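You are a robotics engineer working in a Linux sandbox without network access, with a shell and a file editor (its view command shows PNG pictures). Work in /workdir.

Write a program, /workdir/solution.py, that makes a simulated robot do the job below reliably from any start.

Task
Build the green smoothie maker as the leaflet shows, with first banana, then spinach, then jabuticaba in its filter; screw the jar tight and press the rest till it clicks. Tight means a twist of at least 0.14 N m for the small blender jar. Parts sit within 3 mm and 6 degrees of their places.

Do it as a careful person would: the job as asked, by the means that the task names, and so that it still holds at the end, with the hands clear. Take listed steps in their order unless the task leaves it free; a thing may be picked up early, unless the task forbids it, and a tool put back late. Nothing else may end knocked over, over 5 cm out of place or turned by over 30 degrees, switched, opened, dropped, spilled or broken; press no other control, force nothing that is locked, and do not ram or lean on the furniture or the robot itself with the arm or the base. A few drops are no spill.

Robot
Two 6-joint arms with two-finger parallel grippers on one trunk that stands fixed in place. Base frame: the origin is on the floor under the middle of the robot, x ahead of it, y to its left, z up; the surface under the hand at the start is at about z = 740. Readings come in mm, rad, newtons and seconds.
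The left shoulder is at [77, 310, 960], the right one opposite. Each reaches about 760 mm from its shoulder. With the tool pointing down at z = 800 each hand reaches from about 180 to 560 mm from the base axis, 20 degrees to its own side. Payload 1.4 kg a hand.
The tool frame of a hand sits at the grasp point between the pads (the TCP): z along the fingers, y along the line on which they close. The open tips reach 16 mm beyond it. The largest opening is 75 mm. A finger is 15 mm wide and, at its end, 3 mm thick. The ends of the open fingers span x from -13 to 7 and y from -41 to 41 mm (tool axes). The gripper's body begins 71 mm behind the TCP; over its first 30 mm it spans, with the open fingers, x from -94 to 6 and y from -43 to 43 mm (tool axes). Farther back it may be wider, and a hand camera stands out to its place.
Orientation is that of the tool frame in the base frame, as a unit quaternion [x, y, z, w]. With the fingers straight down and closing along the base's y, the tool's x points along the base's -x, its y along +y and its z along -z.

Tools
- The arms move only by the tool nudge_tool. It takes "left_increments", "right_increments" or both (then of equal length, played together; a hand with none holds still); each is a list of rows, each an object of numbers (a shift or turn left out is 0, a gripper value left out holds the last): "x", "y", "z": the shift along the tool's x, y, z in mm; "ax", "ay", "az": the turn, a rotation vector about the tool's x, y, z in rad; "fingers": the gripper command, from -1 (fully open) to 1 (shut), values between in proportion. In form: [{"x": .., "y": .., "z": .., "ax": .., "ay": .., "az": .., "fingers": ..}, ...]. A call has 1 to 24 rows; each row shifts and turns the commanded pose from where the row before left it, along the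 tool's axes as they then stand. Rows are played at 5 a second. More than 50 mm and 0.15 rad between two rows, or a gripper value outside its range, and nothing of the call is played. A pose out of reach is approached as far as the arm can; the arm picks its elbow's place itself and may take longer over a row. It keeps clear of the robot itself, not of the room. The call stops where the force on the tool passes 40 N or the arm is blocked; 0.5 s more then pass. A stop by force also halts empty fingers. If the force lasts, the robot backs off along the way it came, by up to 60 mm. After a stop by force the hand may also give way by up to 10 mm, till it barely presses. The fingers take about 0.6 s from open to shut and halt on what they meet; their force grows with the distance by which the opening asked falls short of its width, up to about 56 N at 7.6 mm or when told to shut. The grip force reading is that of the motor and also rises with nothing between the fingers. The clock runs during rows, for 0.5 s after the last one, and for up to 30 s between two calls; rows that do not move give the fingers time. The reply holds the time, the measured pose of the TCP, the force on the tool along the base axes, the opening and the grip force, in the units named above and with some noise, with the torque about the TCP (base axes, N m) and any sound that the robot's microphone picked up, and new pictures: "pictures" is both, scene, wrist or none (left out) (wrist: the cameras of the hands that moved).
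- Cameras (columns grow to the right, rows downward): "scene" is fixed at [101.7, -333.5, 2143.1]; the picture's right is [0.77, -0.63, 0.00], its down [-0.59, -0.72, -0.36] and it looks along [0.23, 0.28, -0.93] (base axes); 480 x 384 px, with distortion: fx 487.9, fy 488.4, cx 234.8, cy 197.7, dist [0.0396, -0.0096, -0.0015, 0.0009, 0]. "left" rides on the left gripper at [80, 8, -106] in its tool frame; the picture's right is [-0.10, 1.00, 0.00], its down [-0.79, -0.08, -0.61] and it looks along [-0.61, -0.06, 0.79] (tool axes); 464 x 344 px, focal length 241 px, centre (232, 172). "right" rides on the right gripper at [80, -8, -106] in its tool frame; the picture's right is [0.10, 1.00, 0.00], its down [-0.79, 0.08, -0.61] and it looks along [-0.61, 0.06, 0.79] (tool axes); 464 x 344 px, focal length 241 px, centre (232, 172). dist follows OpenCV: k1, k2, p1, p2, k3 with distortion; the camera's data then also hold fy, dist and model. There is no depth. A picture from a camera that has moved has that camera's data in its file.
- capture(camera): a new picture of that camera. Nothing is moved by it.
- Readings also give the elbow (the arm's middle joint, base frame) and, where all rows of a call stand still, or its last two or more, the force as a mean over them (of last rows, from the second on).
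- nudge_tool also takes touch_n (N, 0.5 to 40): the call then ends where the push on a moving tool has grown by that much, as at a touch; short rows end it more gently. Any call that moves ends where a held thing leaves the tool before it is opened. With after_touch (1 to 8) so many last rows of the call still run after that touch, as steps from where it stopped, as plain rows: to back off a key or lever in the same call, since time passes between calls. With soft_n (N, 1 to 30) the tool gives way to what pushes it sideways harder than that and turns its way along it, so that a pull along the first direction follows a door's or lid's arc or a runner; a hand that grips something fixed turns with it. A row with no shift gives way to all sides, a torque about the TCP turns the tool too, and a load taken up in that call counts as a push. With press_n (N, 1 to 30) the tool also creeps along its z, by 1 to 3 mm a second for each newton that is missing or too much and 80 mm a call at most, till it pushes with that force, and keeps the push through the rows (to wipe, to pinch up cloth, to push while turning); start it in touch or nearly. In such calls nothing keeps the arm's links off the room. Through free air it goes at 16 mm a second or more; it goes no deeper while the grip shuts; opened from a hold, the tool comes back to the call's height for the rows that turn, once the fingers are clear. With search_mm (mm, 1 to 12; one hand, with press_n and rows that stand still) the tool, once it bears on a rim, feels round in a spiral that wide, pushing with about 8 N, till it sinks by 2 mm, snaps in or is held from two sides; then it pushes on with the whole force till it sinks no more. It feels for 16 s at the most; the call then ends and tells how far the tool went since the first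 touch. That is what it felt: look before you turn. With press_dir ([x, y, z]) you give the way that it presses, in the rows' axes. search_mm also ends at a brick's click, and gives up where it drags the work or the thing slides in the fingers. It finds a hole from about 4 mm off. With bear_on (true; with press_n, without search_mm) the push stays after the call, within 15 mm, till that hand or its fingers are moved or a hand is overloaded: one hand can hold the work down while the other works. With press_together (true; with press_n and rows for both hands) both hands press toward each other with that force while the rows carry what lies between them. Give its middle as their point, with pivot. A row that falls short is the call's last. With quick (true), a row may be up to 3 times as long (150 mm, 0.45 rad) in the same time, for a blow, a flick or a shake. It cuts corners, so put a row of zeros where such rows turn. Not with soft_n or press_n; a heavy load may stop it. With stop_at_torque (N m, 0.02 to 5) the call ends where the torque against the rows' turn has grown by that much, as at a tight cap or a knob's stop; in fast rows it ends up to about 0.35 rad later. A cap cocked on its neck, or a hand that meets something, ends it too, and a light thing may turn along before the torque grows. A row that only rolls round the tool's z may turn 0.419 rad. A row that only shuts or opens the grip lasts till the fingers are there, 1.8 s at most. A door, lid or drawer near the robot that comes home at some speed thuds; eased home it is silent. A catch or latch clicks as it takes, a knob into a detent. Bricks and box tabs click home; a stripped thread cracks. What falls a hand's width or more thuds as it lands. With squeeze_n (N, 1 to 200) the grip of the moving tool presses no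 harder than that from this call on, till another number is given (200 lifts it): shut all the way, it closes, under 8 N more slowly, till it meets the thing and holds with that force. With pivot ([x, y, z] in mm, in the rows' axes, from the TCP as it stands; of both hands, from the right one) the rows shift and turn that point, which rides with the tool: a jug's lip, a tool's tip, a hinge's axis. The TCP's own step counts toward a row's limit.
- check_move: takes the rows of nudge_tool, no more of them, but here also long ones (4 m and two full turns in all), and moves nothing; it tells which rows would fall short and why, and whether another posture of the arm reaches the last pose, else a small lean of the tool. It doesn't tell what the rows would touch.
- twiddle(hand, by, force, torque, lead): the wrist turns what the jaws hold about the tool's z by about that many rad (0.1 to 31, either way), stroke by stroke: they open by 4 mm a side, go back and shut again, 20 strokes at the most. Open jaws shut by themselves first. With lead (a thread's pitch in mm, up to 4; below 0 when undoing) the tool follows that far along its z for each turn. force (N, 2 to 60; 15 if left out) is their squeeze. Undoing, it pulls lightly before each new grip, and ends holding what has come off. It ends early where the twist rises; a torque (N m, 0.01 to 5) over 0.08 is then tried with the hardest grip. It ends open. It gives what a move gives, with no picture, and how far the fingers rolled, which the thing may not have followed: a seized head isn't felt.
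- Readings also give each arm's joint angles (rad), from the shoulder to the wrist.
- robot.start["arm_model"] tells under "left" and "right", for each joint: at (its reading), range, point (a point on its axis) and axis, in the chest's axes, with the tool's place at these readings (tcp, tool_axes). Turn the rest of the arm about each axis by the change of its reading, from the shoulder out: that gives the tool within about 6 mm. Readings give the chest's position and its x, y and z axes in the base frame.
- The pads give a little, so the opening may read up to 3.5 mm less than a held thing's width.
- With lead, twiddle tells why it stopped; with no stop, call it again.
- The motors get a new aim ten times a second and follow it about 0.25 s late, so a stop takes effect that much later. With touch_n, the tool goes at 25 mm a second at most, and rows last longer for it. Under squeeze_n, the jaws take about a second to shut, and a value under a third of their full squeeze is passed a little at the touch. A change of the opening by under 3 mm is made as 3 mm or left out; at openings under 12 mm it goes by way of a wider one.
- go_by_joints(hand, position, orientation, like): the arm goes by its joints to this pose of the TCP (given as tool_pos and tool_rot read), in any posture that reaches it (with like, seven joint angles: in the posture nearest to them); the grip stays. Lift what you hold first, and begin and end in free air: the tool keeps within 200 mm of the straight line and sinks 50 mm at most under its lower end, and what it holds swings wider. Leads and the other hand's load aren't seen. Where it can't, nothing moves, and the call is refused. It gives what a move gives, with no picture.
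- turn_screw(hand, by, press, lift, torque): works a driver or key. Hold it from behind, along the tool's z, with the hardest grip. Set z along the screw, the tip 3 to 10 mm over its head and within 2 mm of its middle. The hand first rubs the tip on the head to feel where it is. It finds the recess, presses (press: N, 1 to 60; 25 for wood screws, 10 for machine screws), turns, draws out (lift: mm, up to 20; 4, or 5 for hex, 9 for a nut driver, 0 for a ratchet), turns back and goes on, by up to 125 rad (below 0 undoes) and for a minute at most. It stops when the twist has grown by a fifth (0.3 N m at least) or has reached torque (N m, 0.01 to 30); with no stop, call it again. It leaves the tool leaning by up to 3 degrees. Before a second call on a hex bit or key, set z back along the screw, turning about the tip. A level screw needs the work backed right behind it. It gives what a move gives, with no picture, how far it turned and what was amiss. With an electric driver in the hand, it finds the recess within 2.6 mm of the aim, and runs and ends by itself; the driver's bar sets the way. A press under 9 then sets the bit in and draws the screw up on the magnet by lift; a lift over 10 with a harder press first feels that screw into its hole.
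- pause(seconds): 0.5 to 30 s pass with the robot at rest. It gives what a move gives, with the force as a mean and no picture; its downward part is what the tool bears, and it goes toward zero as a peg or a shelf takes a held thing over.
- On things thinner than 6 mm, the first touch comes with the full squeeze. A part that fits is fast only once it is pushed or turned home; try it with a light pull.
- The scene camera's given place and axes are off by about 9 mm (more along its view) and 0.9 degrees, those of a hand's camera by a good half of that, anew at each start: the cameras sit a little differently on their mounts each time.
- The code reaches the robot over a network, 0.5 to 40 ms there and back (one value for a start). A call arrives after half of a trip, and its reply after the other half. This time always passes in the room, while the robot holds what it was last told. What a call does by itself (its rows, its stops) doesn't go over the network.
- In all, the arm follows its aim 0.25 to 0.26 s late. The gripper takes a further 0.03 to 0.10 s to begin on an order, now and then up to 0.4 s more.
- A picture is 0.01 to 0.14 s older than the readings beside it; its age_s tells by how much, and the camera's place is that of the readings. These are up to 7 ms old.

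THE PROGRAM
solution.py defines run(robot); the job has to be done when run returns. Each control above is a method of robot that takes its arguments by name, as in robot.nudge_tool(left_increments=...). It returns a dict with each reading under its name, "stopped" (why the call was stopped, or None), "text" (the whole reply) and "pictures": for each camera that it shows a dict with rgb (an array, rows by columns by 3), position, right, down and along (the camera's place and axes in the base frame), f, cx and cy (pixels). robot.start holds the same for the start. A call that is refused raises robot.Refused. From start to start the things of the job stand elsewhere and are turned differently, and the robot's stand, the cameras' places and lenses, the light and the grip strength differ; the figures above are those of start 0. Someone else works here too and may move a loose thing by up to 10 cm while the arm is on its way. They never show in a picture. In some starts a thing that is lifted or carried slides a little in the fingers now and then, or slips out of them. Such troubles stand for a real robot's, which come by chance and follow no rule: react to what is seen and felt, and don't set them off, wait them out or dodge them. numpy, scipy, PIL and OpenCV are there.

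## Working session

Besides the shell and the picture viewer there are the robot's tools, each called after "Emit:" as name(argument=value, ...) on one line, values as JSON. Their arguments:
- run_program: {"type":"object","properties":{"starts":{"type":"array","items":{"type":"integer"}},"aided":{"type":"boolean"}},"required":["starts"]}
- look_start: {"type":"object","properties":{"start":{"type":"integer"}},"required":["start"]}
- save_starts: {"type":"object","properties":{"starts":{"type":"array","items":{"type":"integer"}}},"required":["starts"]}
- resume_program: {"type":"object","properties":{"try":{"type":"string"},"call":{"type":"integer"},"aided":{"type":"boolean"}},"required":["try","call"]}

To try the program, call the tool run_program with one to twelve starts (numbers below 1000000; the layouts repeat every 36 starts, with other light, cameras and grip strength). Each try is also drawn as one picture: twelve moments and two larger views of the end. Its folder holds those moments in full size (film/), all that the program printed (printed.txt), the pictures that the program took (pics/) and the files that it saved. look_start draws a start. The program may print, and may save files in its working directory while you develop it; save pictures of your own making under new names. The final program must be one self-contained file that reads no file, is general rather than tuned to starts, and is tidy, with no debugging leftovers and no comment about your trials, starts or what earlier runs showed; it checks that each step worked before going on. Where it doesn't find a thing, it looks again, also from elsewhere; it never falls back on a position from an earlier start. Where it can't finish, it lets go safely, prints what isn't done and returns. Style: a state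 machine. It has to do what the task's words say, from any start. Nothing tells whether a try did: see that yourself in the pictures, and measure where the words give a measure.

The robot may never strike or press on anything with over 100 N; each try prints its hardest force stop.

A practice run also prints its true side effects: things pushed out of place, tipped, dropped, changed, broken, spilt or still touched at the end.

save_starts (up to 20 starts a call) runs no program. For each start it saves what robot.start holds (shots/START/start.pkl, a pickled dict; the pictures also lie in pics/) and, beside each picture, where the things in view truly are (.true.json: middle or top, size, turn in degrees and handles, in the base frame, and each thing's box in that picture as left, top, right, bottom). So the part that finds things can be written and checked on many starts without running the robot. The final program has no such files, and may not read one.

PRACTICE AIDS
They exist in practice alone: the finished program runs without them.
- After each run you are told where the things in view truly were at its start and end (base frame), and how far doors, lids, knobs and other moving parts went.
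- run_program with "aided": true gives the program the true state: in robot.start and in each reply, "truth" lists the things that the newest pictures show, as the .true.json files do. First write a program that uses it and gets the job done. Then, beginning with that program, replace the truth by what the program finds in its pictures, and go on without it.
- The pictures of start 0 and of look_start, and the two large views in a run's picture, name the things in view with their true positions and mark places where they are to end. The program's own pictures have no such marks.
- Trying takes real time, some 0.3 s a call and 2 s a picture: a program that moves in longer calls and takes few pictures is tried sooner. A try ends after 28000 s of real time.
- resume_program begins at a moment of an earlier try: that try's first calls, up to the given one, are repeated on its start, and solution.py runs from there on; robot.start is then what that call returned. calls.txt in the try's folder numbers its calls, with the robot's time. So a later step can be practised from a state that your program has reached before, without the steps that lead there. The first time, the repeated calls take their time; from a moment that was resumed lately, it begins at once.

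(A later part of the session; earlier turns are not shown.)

```bash
cd /workdir && cat src/e_arm.py
```

```text
# ---------------------------------------------------------------- moving an arm

STILL = [{}, {}]
OPEN = 75.0
SHOULDER_RADIUS = 62.0
CAMERA_TILT = 37.7                      # degrees between a hand camera's axis and the fingers
TIP = np.array([2.0, 0.0, 12.0])        # the middle of the fingertips, in the tool's frame
CORNER = np.array([7.0, 0.0, 15.2])     # their lowest corner when the tool leans

# Balls (tool x, y, z and radius) that fill the camera with its stalk, the gripper's body and the wrist.
HAND = np.array([(80, 0, -106, 22), (40, 0, -115, 14), (-44, 0, -125, 42), (-44, 0, -175, 42), (-44, 0, -225, 42)]
                + [(x, y, -84, 16) for x in (-8, -44, -80) for y in (-38, 0, 38)], float)
# The same for a finger, with y counted from its gripping face.
FINGER_BALLS = ((2, 1.5, 11, 4), (-2, 3, -5, 7), (-10, 4, -25, 12), (-25, 6, -50, 18))


class Trouble(Exception):
    """Something did not go as it should."""


def fingers_for(opening):
    return float(np.clip(1 - 2 * opening / OPEN, -1, 1))


def between(start, goal, share):
    return displaced(start, share * change_between(start, goal))


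def fingertips_at(point, yaw, pitch, aside=0.0, ahead=0.0, flare=0.0):
    """The tool pose with the fingertips as low as the point, and so far to its left and ahead of it.

    The flare (rad) suits the fingers to a wall beside the point that widens upward.
    """
    axes = turn(-np.sign(aside) * flare * heading(yaw)) @ leaning(yaw, pitch)
    point = point + aside * heading(yaw + np.pi / 2) + ahead * heading(yaw)
    return pose_of(axes, point - axes @ TIP * (1, 1, 0) - axes @ CORNER * UP)


def rows_along(poses, times):
    """Rows for nudge_tool that ease along the poses, which take these times (in rows) to reach."""
    count = int(times[-1] + 2.5)
    speeds = np.minimum(np.minimum(np.arange(count) + 1, count - np.arange(count)), 3)
    marks = np.interp(np.cumsum(speeds) / speeds.sum() * times[-1], times, np.arange(len(poses))) * (1 - 1e-9)
    stops = poses[:1] + [between(poses[int(mark)], poses[int(mark) + 1], mark % 1) for mark in marks]
    steps = [change_between(np.eye(4), inverse(start) @ goal) for start, goal in zip(stops, stops[1:])]
    return [dict(zip(("x", "y", "z", "ax", "ay", "az"), step.tolist())) for step in steps]


class Arm(Limb):
    """An arm that is sent to true poses, and exerts forces by bending its soft joints."""
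    STICTION = np.array([3, 8, 5, 5, 6, 4]) / 1000                         # rad by which a joint trails its aim
    STIFFNESS = np.array([80, 80, 80, 12, 12, 12]) * 1000.0                # N mm per rad
    FLEX = np.array([0.1, 0.065, 0.16, 0, 0, 0])                           # share by which the links give as well

    def __init__(self, robot, side, slot):
        super().__init__(side, robot.start, slot)
        self.robot, self.belief, self.picture = robot, None, None
        self.aim, self.effort = self.angles, np.zeros(3)    # what the motors aim at, and the force that this exerts

    def nudge(self, rows, **options):
        for first in range(0, len(rows), 24):
            reply = self.robot.nudge_tool(**{self.side + "_increments": rows[first:first + 24]}, **options)
            for limb in self.belief.limbs:
                before = limb.angles
                limb.read(reply)
                self.belief.note_move(limb, limb.angles - before)
            self.belief.sounds += re.findall("snap|pop", reply.get("heard", ""))
            stopped = reply["stopped"] or next((reply[key] for key in reply if "out of reach" in key), None)
            if stopped:
                for limb in self.belief.limbs if reply["stopped"] else [self]:
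                    limb.aim, limb.effort = limb.motors, np.zeros(3)
                raise Trouble(f"the {self.side} arm fell short: {stopped}")

    def angles_for(self, goal, near=None):
        """The joint readings at which the tool truly stands at the goal, and by how much it misses that."""
        near = self.angles if near is None else near
        link = shifted(goal, -self.shift) @ inverse(self.tool)
        angles, miss = self.chain.solve(link, near + self.error(near), self.error(near))
        return angles - self.error(angles - self.error(near)), miss

    def reaches(self, goal, elbow=0.75):
        """Whether the goal is in reach, with the elbow bent by at least so much."""
        angles, miss = self.angles_for(goal)
        return miss < 0.5 and angles[2] > elbow and (np.abs(angles[:, None] - self.chain.limits) > 0.06).all()

    def toward(self, point, aside=0.0):
        """The yaw at which this arm faces the point, or a place so far to the left of it."""
        way = point - self.chain.points[0]
        return bearing(way) + aside / np.linalg.norm(way[:2])

    def lead(self, angles, force):
        """How far the motors' aim has to lead these joint angles for the fingertips to exert this force."""
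        pose, points, axes = self.chain.forward(angles + self.error(angles))
        return np.cross(axes, carry(pose @ self.tool, TIP) - points) @ force / self.STIFFNESS

    @property
    def lag(self):
        """By how much friction keeps the joints from their aim."""
        return self.aim - self.angles - self.lead(self.angles, self.effort)

    def rows_for(self, aims, pace):
        """The rows that lead the motors' aim along these joint angles, by at most pace mm a row."""
        poses = [self.chain.forward(angles)[0] for angles in aims]
        steps = np.array([change_between(*pair) for pair in zip(poses, poses[1:])])
        lengths = np.c_[np.linalg.norm(steps[:, :3], axis=1), 300 * np.linalg.norm(steps[:, 3:], axis=1),
                        280 * np.abs(np.diff(aims, axis=0))]
        return rows_along(poses, np.r_[0, np.cumsum(lengths.max(1) + 1e-3)] / pace)

    def follow(self, way, pace, opening=None):
        """Moves the joints through these readings."""
        lag, aims = self.lag, [self.aim]
        for angles, ahead in zip([self.angles, *way], way):
            lag = np.clip(lag + 4 * (ahead - angles), -self.STICTION, self.STICTION)
            aims += [at + lag + self.lead(at, self.effort) for at in (angles, ahead)]
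        rows = self.rows_for(aims, pace)
        if opening is not None:
            rows[0]["fingers"] = fingers_for(opening)
        self.nudge(rows + STILL)
        if np.abs(aims[-1] - aims[0]).max() > 0.12 and pace > 6:
            self.come_to_rest()
        self.aim = aims[-1]
        self.aim = self.aim - self.lag + np.clip(self.lag, -self.STICTION, self.STICTION)

    def come_to_rest(self):
        for _ in range(5):
            before = self.angles
            self.nudge([{}])
            if np.abs(self.angles - before).max() < 0.01:
                break

    def way_through(self, goals):
        """The joint readings that lead the tool through these true poses, or None if they leave its reach."""
        way = [self.angles]
        for start, goal in zip((self.pose, *goals), goals):
            count = int(np.linalg.norm(change_between(start, goal) * np.repeat([1, 200], 3)) / 25) + 1
            for share in np.arange(1, count + 1) / count:
                angles, miss = self.angles_for(between(start, goal, share), way[-1])
                if miss > 10:
                    return None
                way.append(angles)
        return way[1:]

    def go(self, *goals, pace=35, opening=None):
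        way = self.way_through(goals)
        if way is None:
            raise Trouble(f"the {self.side} arm cannot reach {goals[-1][:3, 3].round()}")
        self.follow(way, pace, opening)

    def swing_wrist(self, point, shift):
        """Shifts a point that rides with the tool by so much, as seen from above, by the wrist's two bends alone."""
        _, points, axes = self.chain.forward(self.angles + self.error(self.angles))
        slopes = np.cross(axes, point - self.shift - points)[3:5, :2]
        turns = np.linalg.solve(slopes.T, shift)
        turns *= np.abs(turns) * np.linalg.norm(slopes, axis=1) > 0.4
        self.follow([self.angles + np.r_[0, 0, 0, np.clip(turns, -0.025, 0.025), 0]], pace=4)

    def settle(self, point, goal, slack=0.7, leeway=0.0):
        """Brings a point that rides with the tool onto a goal a little below it.

        The big joints stick and slip by millimetres, so the wrist makes up for a small miss sideways.
        """
        local, above = carry(inverse(self.pose), point), shifted(self.pose, goal - point + 3 * UP)
        for attempt in range(14):
            point = carry(self.pose, local)
            miss = goal - point
            aside = np.linalg.norm(miss[:2])
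            if (aside > 4 or miss[2] > 2.5 + leeway) and attempt < 6:
                self.go(self.leaned(above, goal + 3 * UP, 0.58), pace=4)
            elif aside > slack and attempt < 10:
                self.swing_wrist(point, miss[:2])
            elif miss[2] < -1.3 - leeway:
                self.go(shifted(self.pose, max(miss[2], -4) * UP), pace=3)
            else:
                break

    def settle_at(self, pose, slack, leeway=0.0):
        """Brings the fingertips to where they are at this pose."""
        self.settle(carry(self.pose, TIP), carry(pose, TIP), slack, leeway)

    def push(self, newtons, toward=None, along=(), pace=8):
        """Pushes down, or toward a point, till further notice. Meanwhile it may strain along some poses."""
        angles, aims = self.angles, [self.aim]
        for pose in along or [self.pose]:
            angles = self.angles_for(pose, angles)[0]
            force = newtons * (-UP if toward is None else unit(toward - carry(pose, TIP)))
            aims.append(angles + self.lead(angles, force))
        self.nudge(self.rows_for(aims, pace) + STILL)
        self.aim, self.effort = aims[-1], force

    def press(self, newtons):
        """Presses straight down for a moment, from a light touch. A hard press may be cut short as a blocked move."""
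        aims = np.linspace(self.aim, self.angles + self.lead(self.angles, -newtons * UP) * (1 + self.FLEX), 7)
        pace = 1.4 * newtons
        with suppress(Trouble):
            self.nudge(self.rows_for(aims, pace) + 2 * STILL + self.rows_for(aims[::-1], pace) + STILL)

    def twist_about(self, point):
        """The anticlockwise torque (N m) on the tool about the vertical through the point."""
        return (self.torque + np.cross(self.pose[:3, 3] - point, self.force) / 1000)[2]

    def set_fingers(self, opening, **options):
        self.nudge([{"fingers": fingers_for(opening)}] + STILL, **options)

    def look(self):
        """A view: this arm as it stands for a new picture. It shares all later corrections of the arm's errors."""
        self.picture = Picture(self.robot.capture(camera=self.side)["pictures"][self.side])
        for limb in self.belief.limbs:
            self.picture.cover_gripper(inverse(self.camera) @ limb.pose, limb.opening, PALM if limb is self else BODY)
        return copy(self)

    def clearance(self, pose, but=None):
        """How far the hand, with what it holds, would stay from the table, the shoulder and the other parts."""
        half = self.opening / 2
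        balls = np.vstack([HAND, [(x, sign * (half + y), z, radius) for x, y, z, radius in FINGER_BALLS for sign in (1, -1)]])
        for part in self.belief.parts.values():
            if part.carrier is self:
                balls = np.vstack([balls, np.pad(carry(part.local, part.shape.rims[::8]), ((0, 0), (0, 1)))])
        points, radii = carry(pose, balls[:, :3]), balls[:, 3]
        gaps = np.minimum(points[:, 2] - np.where(radii > 12, BOARD_Z, TABLE_Z - 5),
                          np.linalg.norm(points - self.chain.points[1], axis=1) - SHOULDER_RADIUS)
        for part in self.belief.parts.values():
            if part.found and part is not but and part.carrier is not self:
                foot = part.foot
                for radius, top in part.shape.bulk:
                    beyond = np.c_[np.linalg.norm(points[:, :2] - foot[:2], axis=1) - radius, points[:, 2] - foot[2] - top]
                    gaps = np.minimum(gaps, np.linalg.norm(np.maximum(beyond, 0), axis=1) + np.minimum(beyond.max(1), 0))
        return (gaps - radii).min()

    def leaned(self, pose, pivot, elbow=0.75):
        """The pose, with the fingers swung up about the pivot as far as it takes to bring it within reach."""
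        poses = (turned_about(pivot, -np.radians(lean) * pose[:3, 1]) @ pose for lean in range(45))
        return next((p for p in poses if self.reaches(p, elbow)), pose)

    def drawn_in(self, pose):
        """The pose, or the nearest one to it toward the shoulder that is in easy reach."""
        back = -heading(self.toward(pose[:3, 3]))
        return next((p for p in (shifted(pose, back * step) for step in range(0, 200, 15)) if self.reaches(p)), pose)

    def rise(self, height):
        """Lifts the fingertips straight up to this height."""
        for _ in range(3):
            tip = carry(self.pose, CORNER)
            if tip[2] > height - 6:
                break
            lifts = np.linspace(0, height - tip[2], 4)[1:, None] * UP
            self.go(*(self.leaned(shifted(self.pose, lift), tip + lift, 0.62) for lift in lifts), pace=10)

    def travel(self, goal, pace=35, opening=None):
        """Goes to a pose in free air by a way that is in reach and keeps clear of everything known."""
        start, ways = self.pose, []
        ends = [(self.clearance(pose), pose[:3, 3]) for pose in (start, goal)]
        for lift in (None, 0, 40, 90, 150, 220):
            height = max(start[2, 3], goal[2, 3]) + (lift or 0)
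            vias = [] if lift is None else [self.drawn_in(shifted(p, UP * (height - p[2, 3]))) for p in (start, goal)]
            stops = [start, *vias, goal]
            if self.way_through(stops[1:]):
                poses = [between(a, b, share) for a, b in zip(stops, stops[1:]) for share in np.linspace(0, 1, 13)]
                wanted = [min(40, *(gap + 0.4 * np.linalg.norm(p[:3, 3] - at) for gap, at in ends)) for p in poses]
                ways.append((max(want - self.clearance(p) for want, p in zip(wanted, poses)), stops[1:]))
                if ways[-1][0] < 3:
                    break
        lack, stops = min(ways, key=lambda way: way[0], default=(np.inf, None))
        if lack > 25:
            raise Trouble(f"the {self.side} arm has no free way to {goal[:3, 3].round()}")
        self.go(*stops, pace=pace, opening=opening)

    def vantage(self, target, distance, slant, swing=0.0, below=19):
        """A free pose in reach from which the camera has the target so many degrees below its axis.

        The slant is that of the line of sight, in degrees from straight down. The swing (rad) turns
        that line toward the robot's middle.
        """
        yaw = self.toward(target) + (swing if self.side == "right" else -swing)
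        for turned, farther, flatter in product((0, 0.5, -0.5), (0, 40, -30), (0, -8, 8, -16, 16, -24, 24, -32, -40)):
            axes = leaning(yaw + turned, slant + flatter + below - CAMERA_TILT)
            eye = target - (distance + farther) * leaning(yaw + turned, slant + flatter)[:, 2]
            pose = pose_of(axes, eye - axes @ self.mount[:3, 3])
            if self.reaches(pose) and self.clearance(pose) > 25:
                return pose
        return None
```

```bash
cd /workdir && cat dev1.py mk.py x_slip.py x_slip2.py stop.py; ls runs | tail -30
```

```text
# ================================================================ development harness
import pickle, base64, zlib, time, io, traceback
np.set_printoptions(precision=1, suppress=True, linewidth=200)
NAMES={'green motor base':'base','jar pad':'pad','impeller plate':'impeller','gasket':'gasket','filter tube':'filter','banana chunk':'banana','frozen spinach ball':'spinach','frozen jabuticaba':'jabuticaba','drive clutch':'clutch','jar collar':'collar','small blender jar':'jar','black jar lid':'lid','filler cap':'cap'}
GOES=[]; TRUTH={}; CALLS=[]; OUT=[]; LOOKS=[]; MARKS={}; DEV={}
def print(*a,**k):
    OUT.append(' '.join(str(x) for x in a).replace('  ',' ').replace('[ ','['))
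def note(s):
    OUT[-1]+=' '+s.replace('  ',' ').replace('[ ','[')
def true_foot(n):
    t=TRUTH[n]; p=np.array(t['centre'],float)-UP*(SHAPES[n].height/2 if n!='base' else -39); a=np.radians(t['yaw'])
    if n=='base': p+=4*heading(a+np.pi/2)
    if n=='jar': p-=19*heading(a)
    return p
class Spy:
    def __init__(s,robot):
        s.r=robot; s.start=robot.start; s.Refused=robot.Refused; s.n=0; s.t=0; s.note(robot.start)
    def note(s,o):
        s.t=o.get('t',s.t)
        for t in o.get('truth') or []:
            if t['name'] in NAMES:
                n=NAMES[t['name']]; old=true_foot(n) if n in TRUTH else None; TRUTH[n]=dict(t,call=s.n); job=DEV.get('job')
                if old is not None and job and not isinstance(job.parts[n].carrier,Limb) and job.parts[n].carrier is None and np.linalg.norm(true_foot(n)-old)>5:
                    print('!! TRUTH moved',n,old,'->',true_foot(n),'tilt',t['tilt'],'yaw',t['yaw'])
    def __getattr__(s,name):
        f=getattr(s.r,name)
        def call(**kw):
            o=f(**kw); s.n+=1; s.note(o); CALLS.append((s.n,name,kw,{k:v for k,v in o.items() if k not in ('pictures','truth','text')}))
            if name=='capture': s.last=o['pictures'][kw['camera']]
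            else:
                extra=[l for l in o['text'].split('\n') if l.strip() and not l.startswith(('left_','right_','t:','chest','left joints','right joints','stops so far','taken'))]
                opts={k:v for k,v in kw.items() if 'increments' not in k}
                if o['stopped'] or opts or extra:
                    side='left' if 'left_increments' in kw else 'right'
                    print('   #%d t%.0f'%(s.n,o['t']),side[0],opts or '','f',np.array(o[side+'_ft_force']),'w',o[side+'_grip_width'],'gf',o[side+'_gripper_force'],'|',' '.join(extra)[:300])
            return o
        return call
class Packer(pickle.Pickler):
    def persistent_id(s,o):
        if isinstance(o,Spy): return ('robot',)
        if isinstance(o,State): return ('state',o.name)
        if isinstance(o,Step): return ('step',o.name)
        if isinstance(o,Shape): return ('shape',next(n for n,v in SHAPES.items() if v is o))
        if isinstance(o,type) and globals().get(o.__name__) is o and o.__name__ in ('Job','Arm','Belief','Part','Chain'): return ('class',o.__name__)
    def reducer_override(s,o):
        if type(o).__name__ in ('Job','Arm','Belief','Part','Chain'): return (object.__new__,(type(o),),{k:(None if k=='picture' else v) for k,v in o.__dict__.items()})
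        return NotImplemented
def pack(job):
    f=io.BytesIO(); Packer(f).dump(job); return zlib.compress(f.getvalue())
def unpack(data,robot=None):
    u=pickle.Unpickler(io.BytesIO(zlib.decompress(data)))
    class U(pickle.Unpickler):
        def persistent_load(s,p): return {'robot':lambda:robot,'state':lambda:State[p[1]],'step':lambda:next(x for x in STEPS if x.name==p[1]),'shape':lambda:SHAPES[p[1]],'class':lambda:globals()[p[1]]}[p[0]]()
    job=U(io.BytesIO(zlib.decompress(data))).load()
    job.__dict__.setdefault('felt',np.zeros(3)); job.__dict__.setdefault('left_open',0); job.__dict__.setdefault('slipped',False); job.__dict__.setdefault('yaws_tried',[]); job.belief.__dict__.setdefault('sounds',[])
    for n,p in job.parts.items(): q=Part(n,p.slot); p.least_share,p.clear_share,p.least_tint=q.least_share,q.clear_share,q.least_tint
    for a in job.arms: a.offset,a.slope,a.play,a.seat,a.shift=np.split(a.errors,[6,12,18,24])
    for a in job.arms:
        if 'lag' in a.__dict__: a.aim=a.angles+a.__dict__.pop('lag')+a.lead(a.angles,a.effort)
    return job
def wrap(cls,name):
    def deco(g):
        f=getattr(cls,name); setattr(cls,name,lambda *a,**k: g(f,*a,**k))
    return deco
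def tell(job,n):
    p=job.parts[n]; t=TRUTH.get(n)
    if not p.found: return
    rel=p.carrier is not None and np.linalg.norm((p.foot-job.base.foot)[:2])<40; h=p.shape.height/2
    c=carry(p.pose,h*UP); c=(carry(inverse(job.base.pose),c) if rel else c)-h*UP
    s='   %s est %s tilt %.1f'%(n,c,tilt_of(p.pose))
    if t and 'base' in TRUTH:
        tf=true_foot(n)-true_foot('base')*rel; s+=' | err %s true tilt %d yaw %d%s'%(c-tf,t['tilt'],t['yaw'],'' if t['call']>=job.robot.n-1 else ' (old)')
    print(s)
def instrument():
    @wrap(Arm,'look')
    def _(f,arm):
        v=f(arm); r=arm.robot; print('  look%d #%d %s:'%(len(LOOKS),r.n,arm.side[0]))
        LOOKS.append(dict(call=r.n,side=arm.side,pic=r.last,job=pack(DEV['job']),truth=dict(TRUTH))); return v
    @wrap(Arm,'go')
    def _(f,arm,*goals,**k):
        rec=dict(side=arm.side,state=DEV['job'].state.name,step=DEV['job'].todo[0].name if DEV['job'].todo else '',call=arm.robot.n,q0=arm.angles,m0=arm.motors,lag0=arm.lag,p0=arm.pose,goal=goals[-1],qg=arm.angles_for(goals[-1])[0],effort=arm.effort,pace=k.get('pace',35))
        f(arm,*goals,**k); rec.update(q1=arm.angles,m1=arm.motors,lag1=arm.lag,p1=arm.pose,call1=arm.robot.n); GOES.append(rec)
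    @wrap(Belief,'fit')
    def _(f,B,view,part,**k):
        s=f(B,view,part,**k); DEV.setdefault('fits',[]).append(s); return s
    @wrap(Belief,'sight')
    def _(f,B,view,part,*a):
        DEV['fits']=[]; before=inverse(view.camera)@part.pose if part.found else None; ok=f(B,view,part,*a); F=DEV['fits']
        if F:
            d=np.linalg.norm((inverse(view.camera)@part.pose)[:3,3]-before[:3,3])
            note('%s%s %.2f%s%s'%('' if ok else '-',part.name[:4],F[0].share,'/%.2f'%F[1].share if len(F)>1 and F[1].share>F[0].share+.05 else '','(%.0f)'%d if d>1.5 else ''))
        return ok
    @wrap(Belief,'search')
    def _(f,B,views,part,h):
        ok=f(B,views,part,h)
        if ok or len(views)>1 or part.found:
            e=part.foot-true_foot(part.name) if ok and part.name in TRUTH else None
            print('   search',part.name,len(views),ok,*(('err',e,'WRONG' if np.linalg.norm(e[:2])>35 else '') if e is not None else ()))
        return ok
    @wrap(Job,'watch')
    def _(f,job,**k):
        ok=f(job,**k); tell(job,job.step.name); return ok
    @wrap(Job,'plan_grip')
    def _(f,job):
        f(job); print('   grip swing %.2f pitch %d aside %.0f place swing %.2f'%(job.yaw-job.worker.toward(job.part.foot,job.aside),job.pitch,job.aside,job.swing)); tell(job,job.step.name)
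    @wrap(Belief,'find_bearing')
    def _(f,B,views,part,rods,near=0.,within=np.pi):
        b=f(B,views,part,rods,near,within); print('   bearing',part.name,'near',round(np.degrees(near)),'->',round(np.degrees(wrapped(b))),'true',TRUTH.get(part.name,{}).get('yaw',0)-90*(part.name=='base')); return b
    @wrap(Arm,'twist_about')
    def _(f,arm,p):
        t=f(arm,p); note('tw%.2f'%t); return t
    @wrap(Arm,'press')
    def _(f,arm,n):
        f(arm,n); print('   press',n,arm.side[0])
    @wrap(Picture,'darkening')
    def _(f,*a):
        t=f(*a); note('dark%.2f'%t); return t
    @wrap(Arm,'settle')
    def _(f,arm,point,goal,*a,**k):
        local=carry(inverse(arm.pose),point); n=arm.robot.n; R=turn(-arm.toward(goal)*UP); f(arm,point,goal,*a,**k); print('   settle',R@(point-goal),'->',R@(carry(arm.pose,local)-goal),arm.robot.n-n)
    @wrap(Job,'stroke')
    def _(f,job,angle):
        t=f(job,angle); job.observer.look() if globals().get('PEEK') else None; j,c=TRUTH.get('jar'),TRUTH.get('collar')
        print('   stroke %.0f pitch %d felt %s screwed %.0f handle %.0f stalled %d'%(np.degrees(angle),job.pitch,job.felt[:2],np.degrees(job.screwed),np.degrees(job.part.yaw),t),*(('true: jar',j['yaw'],'tilt',j['tilt'],j['foot_top_z'][0]-832,'coll',c['yaw'],c['foot_top_z'][0]-832,'base',TRUTH['base']['yaw']) if j and c else ())); return t
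    def state(f,job):
        r=job.robot; name='%s %s'%(job.state.name,job.todo[0].name if job.todo else '')
        print('== %s #%d t%.0f try%d'%(name,r.n,r.t,job.tries)); MARKS[r.n,name]=dict(call=r.n,job=pack(job),truth=dict(TRUTH))
        if name.strip()==globals().get('STOP_AT') or r.t>globals().get('STOP_T',1e9): return State.END
        s=f(job)
        if job.state is State.SURVEY:
            print('   '+' '.join('%s %s'%(n[:4],(p.foot-true_foot(n)).round().astype(int) if p.found and n in TRUTH else p.foot.round() if p.found else 'MISSING') for n,p in job.parts.items()))
        if job.state is State.GRASP and s is State.CARRY: print('   in hand',job.part.local[:3,3],'axis',job.part.local[:3,2]*57.3); tell(job,job.step.name)
        return s
    for st in State:
        if st is not State.END: wrap(Job,st.name.lower())(state)
PEEK=True
def view_of(job,l):
    arm=next(a for a in job.arms if a.side==l['side']); v=copy(arm); v.picture=p=Picture(l['pic'])
    for limb in job.arms: p.cover_gripper(inverse(arm.camera)@limb.pose,limb.opening,PALM if limb is arm else BODY)
    return v
def run(robot):
    r=Spy(robot); t0=time.perf_counter(); instrument()
    if 'SAVED' in globals():
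        m=pickle.loads(base64.b64decode(SAVED)); TRUTH.update({**m['truth'],**TRUTH}); r.n=m['call']; job=unpack(m['job'],r)
        for a in job.arms: a.read(r.start)
    else: job=Job(r)
    DEV['job']=job
    try:
        if 'experiment' in globals(): experiment(job)
        else: job.run()
    except Exception: print(traceback.format_exc())
    finally:
        print('END t%.0f calls %d looks %d real %.0f cpu %.0f'%(r.t,r.n,len(LOOKS),time.perf_counter()-t0,time.process_time()))
        if 'base' in TRUTH:
            for n,t in TRUTH.items(): print('  final',n,true_foot(n)-true_foot('base')*(n!='base'),'tilt',t['tilt'],'yaw',t['yaw'],'@',t['call'])
        if not globals().get('DRY'):
            pickle.dump(GOES,open('goes.pkl','wb')); pickle.dump(LOOKS,open('looks.pkl','wb')); pickle.dump(CALLS,open('calls.pkl','wb')); pickle.dump(MARKS,open('marks.pkl','wb')); open('log.txt','w').write('\n'.join(OUT)+'\n')
# mk.py RUNGLOB CALL [exp.py...] : build solution.py that resumes from the (last) mark at that call
import sys,pickle,glob,base64,subprocess
run=glob.glob('runs/%s*'%sys.argv[1])[0]; M=pickle.load(open(run+'/marks.pkl','rb')); k=[k for k in M if k[0]==int(sys.argv[2])][-1]
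open('saved.py','w').write('SAVED=%r\n'%base64.b64encode(pickle.dumps(M[k])))
subprocess.run(['./build.sh','dev1.py','saved.py']+sys.argv[3:]); print(run,k)
STOP_AT='LOCATE collar'
import dataclasses
STEPS=tuple(dataclasses.replace(s,squeeze=26,low=0.5) if s.name=='pad' else s for s in STEPS)
def experiment(job):
    arm=job.worker
    for _ in range(3): job.robot.pause(seconds=2); print('wait',arm.opening)
    try:
        for k in range(12):
            arm.go(shifted(arm.pose,10*UP),pace=5); print('z',job.part.foot[2]-748,arm.opening)
    except Trouble as t: print(t, 'z',job.part.foot-748*UP, 'yaw',np.degrees(job.yaw))
    for k in range(3): job.observer.look(); arm.look(); print(TRUTH['jar']['centre'],TRUTH['jar']['tilt'],TRUTH['jar']['yaw']); job.robot.pause(seconds=.5)
STOP_AT='LOCATE filter'
047_start11
048_start11
049_start13
050_start13
051_start16
051_start17
051_start18
051_start19
051_start20
051_start21
051_start22
051_start23
052_start18
053_start18
054_start18
055_start18
056_start384
056_start385
056_start386
056_start387
056_start388
056_start389
056_start390
056_start391
056_start392
056_start393
056_start394
056_start395
057_start387
058_start394
```

```bash
cd /workdir && cat runs/058_start394/log.txt | head -60; ls runs/058_start394 runs/058_start394/pics | head -40; cat src/b_shapes.py
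```

```text
  #361 t524 r {'seconds': 2} f [0.5 -0.3 -2.9] w 4.5 gf 50.3 | 
wait 4.5
  #362 t527 r {'seconds': 2} f [-0.9 0.4 -1.6] w 4.5 gf 50.2 | 
wait 4.5
  #363 t529 r {'seconds': 2} f [0.5 -0.4 -1.7] w 4.5 gf 50.0 | 
wait 4.5
  #364 t531 r f [2.2 0.8 -1.4] w 0.0 gf 38.2 | stopped in row 5 (right hand): the held thing left the tool; the commanded pose is now the measured one
the right arm fell short: stopped in row 5 (right hand): the held thing left the tool; the commanded pose is now the measured one z [574.5 -241.8  70.5] yaw 5.759816203109069
 look0 #365 l:
 look1 #366 r:
[622.0, -232.0, 796.0] 72 -138.0
  #367 t532 r {'seconds': 0.5} f [-0.7 -0.7 0.2] w 0.0 gf 38.3 | 
 look2 #368 l:
 look3 #369 r:
[639.0, -235.0, 781.0] 89 -149.0
  #370 t533 r {'seconds': 0.5} f [0.2 -1.3 0. ] w 0.0 gf 38.6 | 
 look4 #371 l:
 look5 #372 r:
[639.0, -235.0, 781.0] 89 -149.0
  #373 t534 r {'seconds': 0.5} f [-0.4 0.4 0.2] w 0.0 gf 38.5 | 
END t534 calls 373 looks 6 real 20 cpu 1
 final base [536.3 50.2 832. ] tilt 0 yaw -56.0 @ 373
 final pad [0.7 0.8 0. ] tilt 0 yaw -133.0 @ 373
 final impeller [0.7 0.8 22. ] tilt 0 yaw -135.0 @ 373
 final gasket [0.7 0.8 26. ] tilt 0 yaw -112.0 @ 373
 final filter [-76.3 -433.2 -84.5] tilt 0 yaw -96.0 @ 373
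 final banana [-183.3 -251.2 -84. ] tilt 0 yaw -96.0 @ 373
 final spinach [-192.3 -336.2 -82.5] tilt 0 yaw -96.0 @ 373
 final jabuticaba [-200.3 -420.2 -82.4] tilt 0 yaw -96.0 @ 373
 final clutch [0.7 -0.2 0.5] tilt 0 yaw -107.0 @ 364
 final collar [0.7 -0.2 6. ] tilt 0 yaw -128.0 @ 373
 final jar [119. -275.5 -126. ] tilt 89 yaw -149.0 @ 373
 final lid [11.7 204.8 -84.5] tilt 0 yaw -92.0 @ 373
 final cap [17.7 -443.2 -84. ] tilt 0 yaw -96.0 @ 373
runs/058_start394:
calls.pkl
calls.txt
film
film.png
goes.pkl
log.txt
looks.pkl
marks.pkl
pics
printed.txt
solution.py

runs/058_start394/pics:
401_right.json
401_right.png
406_left.json
406_left.png
407_right.json
407_right.png
409_left.json
409_left.png
410_right.json
410_right.png
412_left.json
412_left.png
413_right.json
413_right.png


# ---------------------------------------------------------------- the parts

class Shape:
    """A round part. Each of its profiles runs anticlockwise through corners (radius, height above the foot)."""

    def __init__(self, colour, rests_at, *profiles, housing=(), bulk=(), rubber=False):
        self.colour, self.rests_at, self.rubber = colour, rests_at, rubber
        corners = np.vstack(profiles).astype(float)
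        self.radius, self.height = corners.max(0)
        self.pivot = min(self.radius, self.height / 2)      # the height on its axis by which it is lined up
        self.bulk = bulk or [(self.radius, self.height)]
        following = np.concatenate([np.roll(ring, -1) for ring in
                                    np.split(np.arange(len(corners)), np.cumsum([len(p) for p in profiles])[:-1])])
        sides = corners[following] - corners
        normals = unit(sides[:, ::-1] * (1, -1))
        earlier = normals[np.argsort(following)]
        rims, walls = [], []
        for corner, side, before, after in zip(corners, sides, earlier, normals):
            if corner[0] > 0 and before[0] * after[1] > before[1] * after[0]:
                angles = np.linspace(0, 2 * np.pi, int(max(48, 1.7 * corner[0])), endpoint=False)
                rims += [(*corner, *before, *after, angle) for angle in angles]
            if after[0] > 0.1:
                count = int(np.clip(np.linalg.norm(side) / 2.5, 1, 30))
                walls += [(*(corner + side * (k + 0.5) / count), *after) for k in range(count)]
        rims, self.walls = np.array(rims), np.array(walls)
        self.rims, self.before, self.after = (spun(rims[:, k:k + 2], rims[:, 6]) for k in (0, 2, 4))
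        core = np.abs(corners - 0.3 * (normals + earlier) * (corners[:, :1] > 0))
        self.own = np.c_[core, core[following]]
        self.skin = np.vstack([self.own[:0 if colour == "glass" else None]] + [(*a, *b) for a, b in zip(housing, housing[1:])])

    def edges(self, eye):
        """Points on the edges as seen from eye, the way across each edge, and whether that way leads outward."""
        faces = sum((((eye - self.rims) * normals).sum(1) > 0).astype(int) for normals in (self.before, self.after))
        kept = (faces == 1) | (faces == 2) & ((self.before * self.after).sum(1) < 0.5)
        rims = self.rims[kept]
        across = unit(np.cross(np.cross(UP, rims), eye - rims))
        across *= np.sign((across * (self.before + self.after)[kept]).sum(1) + 1e-9)[:, None]
        radius, z, out, up = self.walls.T
        graze = (radius - up * (eye[2] - z) / out) / np.hypot(*eye[:2])
        walls, graze = np.tile(self.walls[abs(graze) < 1], (2, 1)), np.arccos(graze[abs(graze) < 1])
        angles = bearing(eye) + np.r_[graze, -graze]
        return (np.vstack([rims, spun(walls[:, :2], angles)]), np.vstack([across, spun(walls[:, 2:], angles)]),
                np.r_[faces[kept] == 1, np.ones(len(walls), bool)])


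def spun(flat, angles):
    return np.c_[flat[:, 0] * np.cos(angles), flat[:, 0] * np.sin(angles), flat[:, 1]]


def ball(radius):
    angles = np.linspace(0, np.pi, 13)
    return np.round(radius * np.c_[np.sin(angles), 1 - np.cos(angles)], 3)


def rod(colour, radius, start, end):
    """A cylinder between two points (radius, height) beside a part's axis: its shape and its pose on the part."""
    out, up = np.subtract(end, start)
    length = np.hypot(out, up)
    return (Shape(colour, 0, [(0, 0), (radius, 0), (radius, length), (0, length)]),
            pose_of(turn([0, np.arctan2(out, up), 0]), (start[0], 0, start[1])))


def hidden_by(faces, pose, points):
    """Which points, in a camera's frame, lie behind these cone faces of a part that stands at pose."""
    starts, eye = carry(inverse(pose), points), inverse(pose)[:3, 3]
    rays = eye - starts
    r0, z0, r1, z1 = faces.T[:, :, None]
    rise = z1 - z0 + 1e-3
    radius, growth = r0 + (r1 - r0) * (starts[:, 2] - z0) / rise, (r1 - r0) * rays[:, 2] / rise
    a = (rays[:, :2] ** 2).sum(1) - growth ** 2
    b = (rays[:, :2] * starts[:, :2]).sum(1) - radius * growth
    room = b ** 2 - a * ((starts[:, :2] ** 2).sum(1) - radius ** 2)
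    cuts = (np.sqrt(np.abs(room)) * np.array([-1, 1])[:, None, None] - b) / (a + 1e-9)
    along = (starts[:, 2] + cuts * rays[:, 2] - z0) / rise
    return ((room > 0) & (cuts > 0) & (cuts < 1) & (along >= 0) & (along <= 1)).any((0, 1))


SHAPES = {
    "base": Shape("black", DECK_Z, [(50.4, 0.4), (54.6, 0), (54.5, 14), (53.2, 14), (50.4, 11)],
                  housing=[(66, -92), (66, -22), (57, -2), (0, -2)], bulk=[(55, 14), (82, -5)]),
    "clutch": Shape("orange", BOARD_Z, [(0, 0), (13, 0), (13, 11), (12.2, 17), (0, 17)]),
    "pad": Shape("blue", RIB_Z, [(18.6, 0), (49.9, 0), (49.9, 6), (18.6, 6)], rubber=True),
    "collar": Shape("black", BOARD_Z, [(16.7, 0), (47.4, 0), (49.3, 2), (49.3, 42), (42.7, 42), (40.7, 40), (40.7, 16), (16.7, 16)]),
    "impeller": Shape("metal", BOARD_Z, [(0, 0), (39.7, 0), (39.7, 4), (7, 4), (7, 22), (0, 22)]),
    "gasket": Shape("red", RIB_Z, [(31.6, 0), (39, 0), (40.1, 1.2), (40.1, 4), (31.6, 4)], rubber=True),
    "jar": Shape("glass", BOARD_Z, [(0, 0), (35.5, 0), (39, 3.5), (38.5, 25), (51, 150), (0, 150)], bulk=[(51, 150), (90, 132)]),
    "filter": Shape("white", BOARD_Z, [(16, 0), (30.4, 0), (30.4, 16.7), (16, 16.7)],
                    [(16, 125), (21, 125), (21, 139), (18.5, 139), (16, 136.3)]),
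    "banana": Shape("yellow", BOARD_Z, [(0, 0), (12, 0), (13.9, 2), (13.9, 38), (12, 40), (0, 40)]),
    "spinach": Shape("green", BOARD_Z + 2, ball(14.45)),
    "jabuticaba": Shape("purple", BOARD_Z + 2, ball(13.35)),
    "lid": Shape("black", BOARD_Z, [(17, 0), (43.7, 0), (47.8, 3.8), (47.8, 8), (52.7, 8), (52.7, 13), (23.9, 13), (23.9, 27), (18.2, 27), (17, 26)]),
    "cap": Shape("white", BOARD_Z, [(0, 0), (13.4, 0), (16.8, 1.7), (16.8, 12.2), (20.9, 12.2), (20.9, 26.3), (19.2, 28), (0, 28)]),
}

KNOB = [rod("bare", 12.7, (63, -45.5), (76, -45.5))]
HANDLE = [rod("white", 6.3, *ends) for ends in (((50, 134.5), (72, 133)), ((79, 124), (79, 82)), ((43, 63), (72, 75)))]
```

```bash
cd /workdir && cat src/d_belief.py
```

```text
# ---------------------------------------------------------------- where things are

LIMB_ERRORS = 27
ERRORS = LIMB_ERRORS * len(SIDES) + 6 * len(SHAPES)
SIZE_ERROR = 0.15
EDGE_ERROR = 0.0015     # rad

# The share of a part's edges that has to fit where it is expected, the same anywhere else, and the share that has its colour.
SHARES = (0.36, 0.52, 0.4)
PALE_SHARES = {"glass": (0.24, 0.32, 0.4), "white": (0.28, 0.45, 0.4), "metal": (0.33, 0.5, 0.4), "yellow": (0.28, 0.39, 0.8)}
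SHADED_SHARES = (0.28, 0.52, 0.4)       # for the base, which lies in the shadow of what is held over it


def spread(flat, up=None, tilt=0.0):
    """Standard deviations of a pose: sideways, upward, and of its tilt in degrees."""
    return np.r_[flat, flat, flat if up is None else up, np.radians([tilt, tilt, tilt])]


class Part:
    """A part, placed in the frame of what carries it: the room (None), the base or a hand."""

    def __init__(self, name, slot):
        self.name, self.shape, self.slot = name, SHAPES[name], slot
        self.carrier, self.local = None, None
        shares = PALE_SHARES.get(self.shape.colour, SHADED_SHARES if name == "base" else SHARES)
        self.least_share, self.clear_share, self.least_tint = shares
        self.pale = self.shape.colour in PALE_SHARES

    @property
    def found(self):
        return self.local is not None

    @property
    def frame(self):
        return self.carrier.pose if self.carrier else np.eye(4)

    @property
    def pose(self):
        return self.frame @ self.local

    @property
    def foot(self):
        return self.pose[:3, 3]

    @property
    def yaw(self):
        """The bearing of its x axis, on which the jar has its handle."""
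        return bearing(self.pose[:3, 0])

    @yaw.setter
    def yaw(self, yaw):
        self.local = self.local @ pose_of(turn((yaw - self.yaw) * UP))

    @property
    def axes(self):
        """Ahead, left and up along its own axis, in its carrier's frame."""
        up = self.local[:3, 2]
        ahead = unit(np.cross((0, 1, 0), up))
        return np.c_[ahead, np.cross(up, ahead), up]

    @property
    def held(self):
        return isinstance(self.carrier, Limb)

    @property
    def size_error(self):
        """The outline of glass is vague, and rubber gives in a grip."""
        if self.shape.rubber and self.held:
            return 2.0
        return 1.0 if self.shape.colour == "glass" else SIZE_ERROR

    def motion(self):
        """The twist that each of the estimate's errors gives this part."""
        motion = self.carrier.motion() if self.carrier else np.zeros((6, ERRORS))
        motion[:, self.slot] = twist_at(self.foot, self.frame[:3, :3])
        return motion

    def correct(self, change):
        if self.found:
            self.local = displaced(self.local, change)


class Limb:
    """An arm's readings and their errors: each joint's offset, slope and play, the tool's seat and the arm's shift."""
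    OFFSET = np.radians([1, 1, 1, 3.5, 3.5, 3.5])
    SLOPE = np.full(6, 0.01)
    PLAY = np.radians([0.05, 0.04, 0.04, 0.08, 0.06, 0.06])
    BACKLASH = np.array([0.0019, 0, 0, 0, 0, 0])
    TIP_ERROR = 4.0

    def __init__(self, side, start, slot):
        self.side, self.slot = side, slot
        self.chain = Chain(start["arm_model"][side], np.array(start["chest position"]))
        self.errors = np.zeros(LIMB_ERRORS)
        self.offset, self.slope, self.play, self.seat, self.shift = np.split(self.errors, [6, 12, 18, 24])
        self.angles = self.chain.home
        self.read(start)
        self.mount = inverse(self.reading) @ Picture(start["pictures"][side]).given_pose

    def read(self, reply):
        self.reading = pose_of(Rotation.from_quat(reply[self.side + "_tool_rot"]).as_matrix(),
                               reply[self.side + "_tool_pos"])
        self.motors = np.array(reply[self.side + "_joint angles"])[Chain.JOINTS]
        self.angles = np.clip(self.angles, self.motors - self.BACKLASH, self.motors + self.BACKLASH)
        self.opening = reply[self.side + "_grip_width"]
        self.force = np.array(reply[self.side + "_ft_force"])
        self.torque = np.array(reply[self.side + "_wrist_torque"])

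    def error(self, angles):
        return self.offset + self.play + self.slope * (angles - self.chain.home)

    @property
    def tool(self):
        """The true tool in the frame of the chain's last link."""
        return inverse(self.chain.forward(self.motors)[0]) @ self.reading @ displaced(np.eye(4), self.seat)

    @property
    def pose(self):
        return shifted(self.chain.forward(self.angles + self.error(self.angles))[0] @ self.tool, self.shift)

    @property
    def camera(self):
        return self.pose @ self.mount

    def motion(self):
        pose, points, axes = self.chain.forward(self.angles + self.error(self.angles))
        joints = np.c_[np.cross(points + self.shift, axes), axes].T
        motion = np.zeros((6, ERRORS))
        motion[:, self.slot] = np.c_[joints, joints * (self.angles - self.chain.home), joints,
                                     twist_at(pose[:3, 3] + self.shift, pose[:3, :3]), np.eye(6, 3)]
        return motion

    def correct(self, change):
        self.errors += change

    def first_doubt(self):
        """The errors are large, but together they leave the tool's position about right."""
        tip = np.linalg.solve(twist_at(self.pose[:3, 3]), self.motion()[:, self.slot])[:3] / self.TIP_ERROR
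        deviations = np.r_[self.OFFSET, self.SLOPE, self.PLAY, spread(1.2, tilt=0.3), 30, 30, 30]
        return np.linalg.inv(np.diag(deviations ** -2.0) + tip.T @ tip)


def visible_edges(shape, pose, others=()):
    """The edges that the other shapes do not hide, with the shape at this pose before the camera."""
    points, across, outward = shape.edges(inverse(pose)[:3, 3])
    points, across = carry(pose, points), across @ pose[:3, :3].T
    free = points[:, 2] > 40
    for other, place in [*others, (shape, pose)]:
        free &= ~hidden_by(other.skin, place, points)
        if other.colour == shape.colour:
            outward &= ~hidden_by(other.own, place, 2 * (points + 1.5 * across))
    return points[free], across[free], outward[free] & (shape.colour in HUES)


@dataclass
class Sighting:
    """A part fitted to a picture: the change to its pose before the camera, and the share of its edges that fit."""
    change: np.ndarray
    information: np.ndarray
    share: float = 0.0


class Belief:
    """The parts' poses and the arms' errors, with their joint uncertainty (a Kalman filter)."""

    def __init__(self, limbs):
        self.limbs = limbs
        first = LIMB_ERRORS * len(limbs)
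        self.parts = {name: Part(name, slice(first + 6 * i, first + 6 * i + 6)) for i, name in enumerate(SHAPES)}
        self.doubt = block_diag(*(limb.first_doubt() for limb in limbs), np.zeros((ERRORS - first, ERRORS - first)))
        self.sounds = []        # of catches, since the last part was done: they snap shut and pop open

    def put(self, part, pose, deviations, carrier=None):
        """Starts the part's estimate anew, at a pose in its carrier's frame."""
        part.carrier, part.local = carrier, pose
        self.doubt[part.slot], self.doubt[:, part.slot] = 0, 0
        self.loosen(part, deviations)

    def loosen(self, part, deviations):
        """Allows for the part having shifted along its axes, and tipped about its foot or about the fingers."""
        up = part.local[:3, 2]
        twist = twist_at(-up * (part.local[:3, 3] @ up) * part.held, part.axes)
        self.doubt[part.slot, part.slot] += twist @ np.diag(np.square(deviations)) @ twist.T

    def note_move(self, limb, turned):
        """A joint's play is taken up anew whenever it turns."""
        kept = np.exp(-np.abs(turned) / 0.01)
        offset, play = (np.arange(6) + limb.slot.start + k for k in (0, 12))
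        limb.play *= kept
        self.doubt[play] *= kept[:, None]
        self.doubt[:, play] *= kept
        self.doubt[play, play] += (1 - kept ** 2) * limb.PLAY ** 2
        self.doubt[offset, offset] += (0.003 * turned) ** 2

    def before(self, view, part):
        """The part's pose before the camera, how it depends on the errors, and the doubt about it."""
        camera = view.camera
        pose = inverse(camera) @ part.pose
        slopes = np.linalg.solve(twist_at(part.foot, camera[:3, :3]), part.motion() - view.motion())
        lever = pose[:3, 2] * part.shape.height / 2
        middle, noise = pose[:3, 3] + lever, np.diag(spread(0.2, tilt=0.5) ** 2)
        size_error = np.hypot(part.size_error, EDGE_ERROR * np.linalg.norm(middle))
        noise[:3, :3] += np.outer(middle, middle) * (size_error / part.shape.radius) ** 2
        doubt = slopes @ self.doubt @ slopes.T + twist_at(lever) @ noise @ twist_at(lever).T
        return pose, slopes, doubt

    def neighbours(self, view, part):
        """The shapes and poses, before the camera, of the parts that lie about the same way."""
        to_camera = inverse(view.camera)
        way = unit(carry(to_camera @ part.pose, part.shape.height / 2 * UP))
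        others = [(other.shape, to_camera @ other.pose) for other in self.parts.values() if other.found and other is not part]
        return [(shape, pose) for shape, pose in others
                if np.linalg.norm(np.cross(carry(pose, shape.height / 2 * UP), way)) < 170]

    def shown_share(self, view, part):
        """How much of the part's outline the picture should show."""
        pose = inverse(view.camera) @ part.pose
        if pose[2, 3] < 0 or np.linalg.norm(pose[:3, 3]) > 600:
            return 0.0
        points = visible_edges(part.shape, pose, self.neighbours(view, part))[0]
        return view.picture.shows(view.picture.project(points)).sum() / max(len(visible_edges(part.shape, pose)[0]), 1)

    def rough_fits(self, picture, shape, pose, doubt, others):
        """The changes, among those that the doubt allows, that best lay the edges on the colour's and on any."""
        points, across, outward = (a[::2] for a in visible_edges(shape, pose, others))
        if len(points) < 8:
            return []
        normals = picture.normals(points, across)
        root = np.linalg.cholesky(doubt)
        moves = picture.slopes(points, normals, pose[:3, 3]) @ root
        sizes, ways = np.linalg.eigh(moves.T @ moves / len(points))
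        counts, pitch = np.full(6, ERRORS), 1.3
        while np.prod(2.0 * counts + 1) > 20000:
            counts, pitch = (3.2 * np.sqrt(np.abs(sizes)) / pitch + 0.3).astype(int), pitch * 1.1
        grid = np.stack(np.meshgrid(*[np.arange(-n, n + 1) * 3.2 / (n + 0.5) for n in counts]), -1).reshape(-1, 6)
        grid = grid[(grid ** 2).sum(1) < 3.6 ** 2]
        changes = (grid @ (root @ ways).T).astype(np.float32)
        levers = np.cross(np.eye(3)[:, None], points - pose[:3, 3]).astype(np.float32)
        moved = points.astype(np.float32) + changes[:, None, :3] + np.tensordot(changes[:, 3:], levers, 1)
        spots, found = picture.project(moved), set()
        for coloured in (outward, np.zeros_like(outward)):
            scores = picture.match(spots, normals, coloured, shape.colour)
            best = (scores - 0.004 * (grid ** 2).sum(1)).argmax()
            if scores[best] > 0.1:
                found.add(best)
        return [changes[best].astype(float) for best in found]

    def fit(self, view, part, beside=1000.0):
        """Fits the part to the picture, near where it is believed to be and at most about so far beside that."""
        pose, _, doubt = self.before(view, part)
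        picture, others, prior, ray = view.picture, self.neighbours(view, part), np.linalg.inv(doubt), unit(pose[:3, 3])
        narrowed = np.linalg.inv(prior + np.pad(np.eye(3) - np.outer(ray, ray), (0, 3)) * (3 / beside) ** 2)
        sightings = [self.fine_fit(picture, part.shape, pose, prior, others, change)
                     for change in self.rough_fits(picture, part.shape, pose, narrowed, others)]
        return max(sightings, key=lambda sighting: sighting.share, default=Sighting(np.zeros(6), np.zeros((6, 6))))

    def fine_fit(self, picture, shape, pose, prior, others, change):
        information = np.zeros((6, 6))
        for reach in (4, 3, 3, 2, 2, 1.5):
            place = displaced(pose, change)
            points, across, outward = visible_edges(shape, place, others)
            seen = picture.shows(picture.project(points))
            if seen.sum() < 20:
                return Sighting(change, information)
            points, across, outward = points[seen], across[seen], outward[seen]
            normals = picture.normals(points, across)
            offsets, clear = picture.nearest_edges(picture.project(points), normals, outward, shape.colour, reach)
            worth = np.where(outward, 1, 0.4)
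            weights = worth * clear / (1 + (offsets / (0.25 * reach + 0.3)) ** 2) ** 2
            slopes = picture.slopes(points, normals, place[:3, 3])
            information = 2 * slopes.T * weights @ slopes
            change = change + np.linalg.solve(information + prior, 2 * slopes.T * weights @ offsets - prior @ change)
        return Sighting(change, information, weights.sum() / worth.sum())

    def accept(self, view, part, sighting):
        """Corrects all estimates by a sighting."""
        pose, slopes, doubt = self.before(view, part)
        gain = self.doubt @ slopes.T @ np.linalg.inv(doubt)
        goal, miss = displaced(pose, slopes @ gain @ sighting.change), sighting.change
        for _ in range(3):
            for thing in [*self.limbs, *self.parts.values()]:
                thing.correct(gain[thing.slot] @ miss)
            miss = change_between(inverse(view.camera) @ part.pose, goal)
        self.doubt -= gain @ (doubt - np.linalg.inv(np.linalg.inv(doubt) + sighting.information)) @ gain.T
        self.doubt = (self.doubt + self.doubt.T) / 2

    def sight(self, view, part, leeway=3.0, margin=0.0):
        """Tells whether the part is seen, and then corrects the estimates. It may have moved by about the leeway."""
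        if not part.found or self.shown_share(view, part) < 0.2:
            return False
        sighting, doubt = self.fit(view, part), self.doubt.copy()
        if leeway:
            self.loosen(part, spread(leeway, tilt=leeway if part.carrier else 0.3))
            farther = self.fit(view, part)
            if farther.share > max(sighting.share + 0.1, part.clear_share):
                sighting = farther
            else:
                self.doubt = doubt
        seen = sighting.share > part.least_share + margin
        if seen:
            self.accept(view, part, sighting)
        return seen

    def likely_places(self, view, shape):
        """The few places on the table at which the picture looks most like the shape."""
        picture, to_camera, finds = view.picture, inverse(view.camera), []
        shifts = np.array([(x, y, 0) for x, y in product(np.arange(-24, 25, 2), repeat=2)])
        for x, y in product(range(200, 710, 50), range(-550, 560, 50)):
            pose = to_camera @ pose_of(position=(x, y, shape.rests_at))
            if np.linalg.norm(pose[:3, 3]) < 560 and picture.shows(picture.project(carry(pose, shape.height / 2 * UP))):
                points, across, outward = (a[::2] for a in visible_edges(shape, pose))
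                if len(points) > 8:
                    spots = picture.project(points + (shifts @ pose[:3, :3].T)[:, None])
                    scores = picture.match(spots, picture.normals(points, across), outward, shape.colour)
                    finds.append((scores.max(), shifts[scores.argmax()] + (x, y, shape.rests_at)))
        return [place for score, place in sorted(finds, key=lambda find: -find[0])[:4] if score > 0.15]

    def evidence(self, view, part):
        """How much the picture speaks for the part lying about where it was put; below 0 it speaks against."""
        if self.shown_share(view, part) < 0.45:
            return 0.0
        sighting = self.fit(view, part, beside=15)
        pose = displaced(inverse(view.camera) @ part.pose, sighting.change)
        points, across, _ = visible_edges(part.shape, pose, self.neighbours(view, part))
        tinted = view.picture.tinted(points - 2.5 * across, part.shape.colour) if sighting.share else 0
        shown = view.picture.shows(view.picture.project(points)).sum() / max(len(visible_edges(part.shape, pose)[0]), 1)
        return sighting.share * min(1, tinted / part.least_tint, shown / 0.6) - part.least_share

    def search(self, views, part, height_doubt):
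        """Seeks the part all over the table. Tells whether it was found; if not, its estimate stays."""
        before, finds = (part.carrier, part.local, self.doubt.copy()), []
        others = [other for other in self.parts.values() if other.found and not other.carrier and other is not part]
        for place in [place for view in views for place in self.likely_places(view, part.shape)]:
            if (all(np.linalg.norm((other.foot - place)[:2]) > 0.7 * (other.shape.radius + part.shape.radius) for other in others)
                    and all(np.linalg.norm(tried - place) > 8 for _, tried in finds)):
                self.put(part, pose_of(position=place), spread(100, height_doubt, 0.3))
                finds.append(([self.evidence(view, part) for view in views], place))
        votes, place = max(finds, key=lambda find: sum(find[0]), default=([], None))
        if sum(votes) < part.clear_share - part.least_share:
            part.carrier, part.local, self.doubt = before
            return False
        self.put(part, pose_of(position=place), spread(100, height_doubt, 0.3))
        for vote, view in sorted(zip(votes, views), key=lambda pair: -pair[0]):
            if vote > 0:
                self.accept(view, part, self.fit(view, part, beside=15))
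        return True

    def find_bearing(self, views, part, rods, near=0.0, within=np.pi):
        """The bearing at which the pictures show these rods on the part."""
        bearings = near + np.arange(-within, within, 0.03)
        scores, shifts = np.zeros(len(bearings)), np.array(list(product((-1, 0, 1), repeat=2)))[:, None]
        for view in views:
            picture, pose = view.picture, inverse(view.camera) @ pose_of(position=part.foot)
            others = self.neighbours(view, part) + [(part.shape, pose)]
            for (i, angle), (shape, place) in product(enumerate(bearings), rods):
                points, across, outward = visible_edges(shape, pose @ pose_of(turn(angle * UP)) @ place, others)
                if len(points) > 8:
                    spots, normals = picture.project(points) + shifts, picture.normals(points, across)
                    scores[i] += picture.match(spots, normals, outward, shape.colour).max()
        return bearings[np.convolve(scores, (1, 2, 1), "same").argmax()]
```

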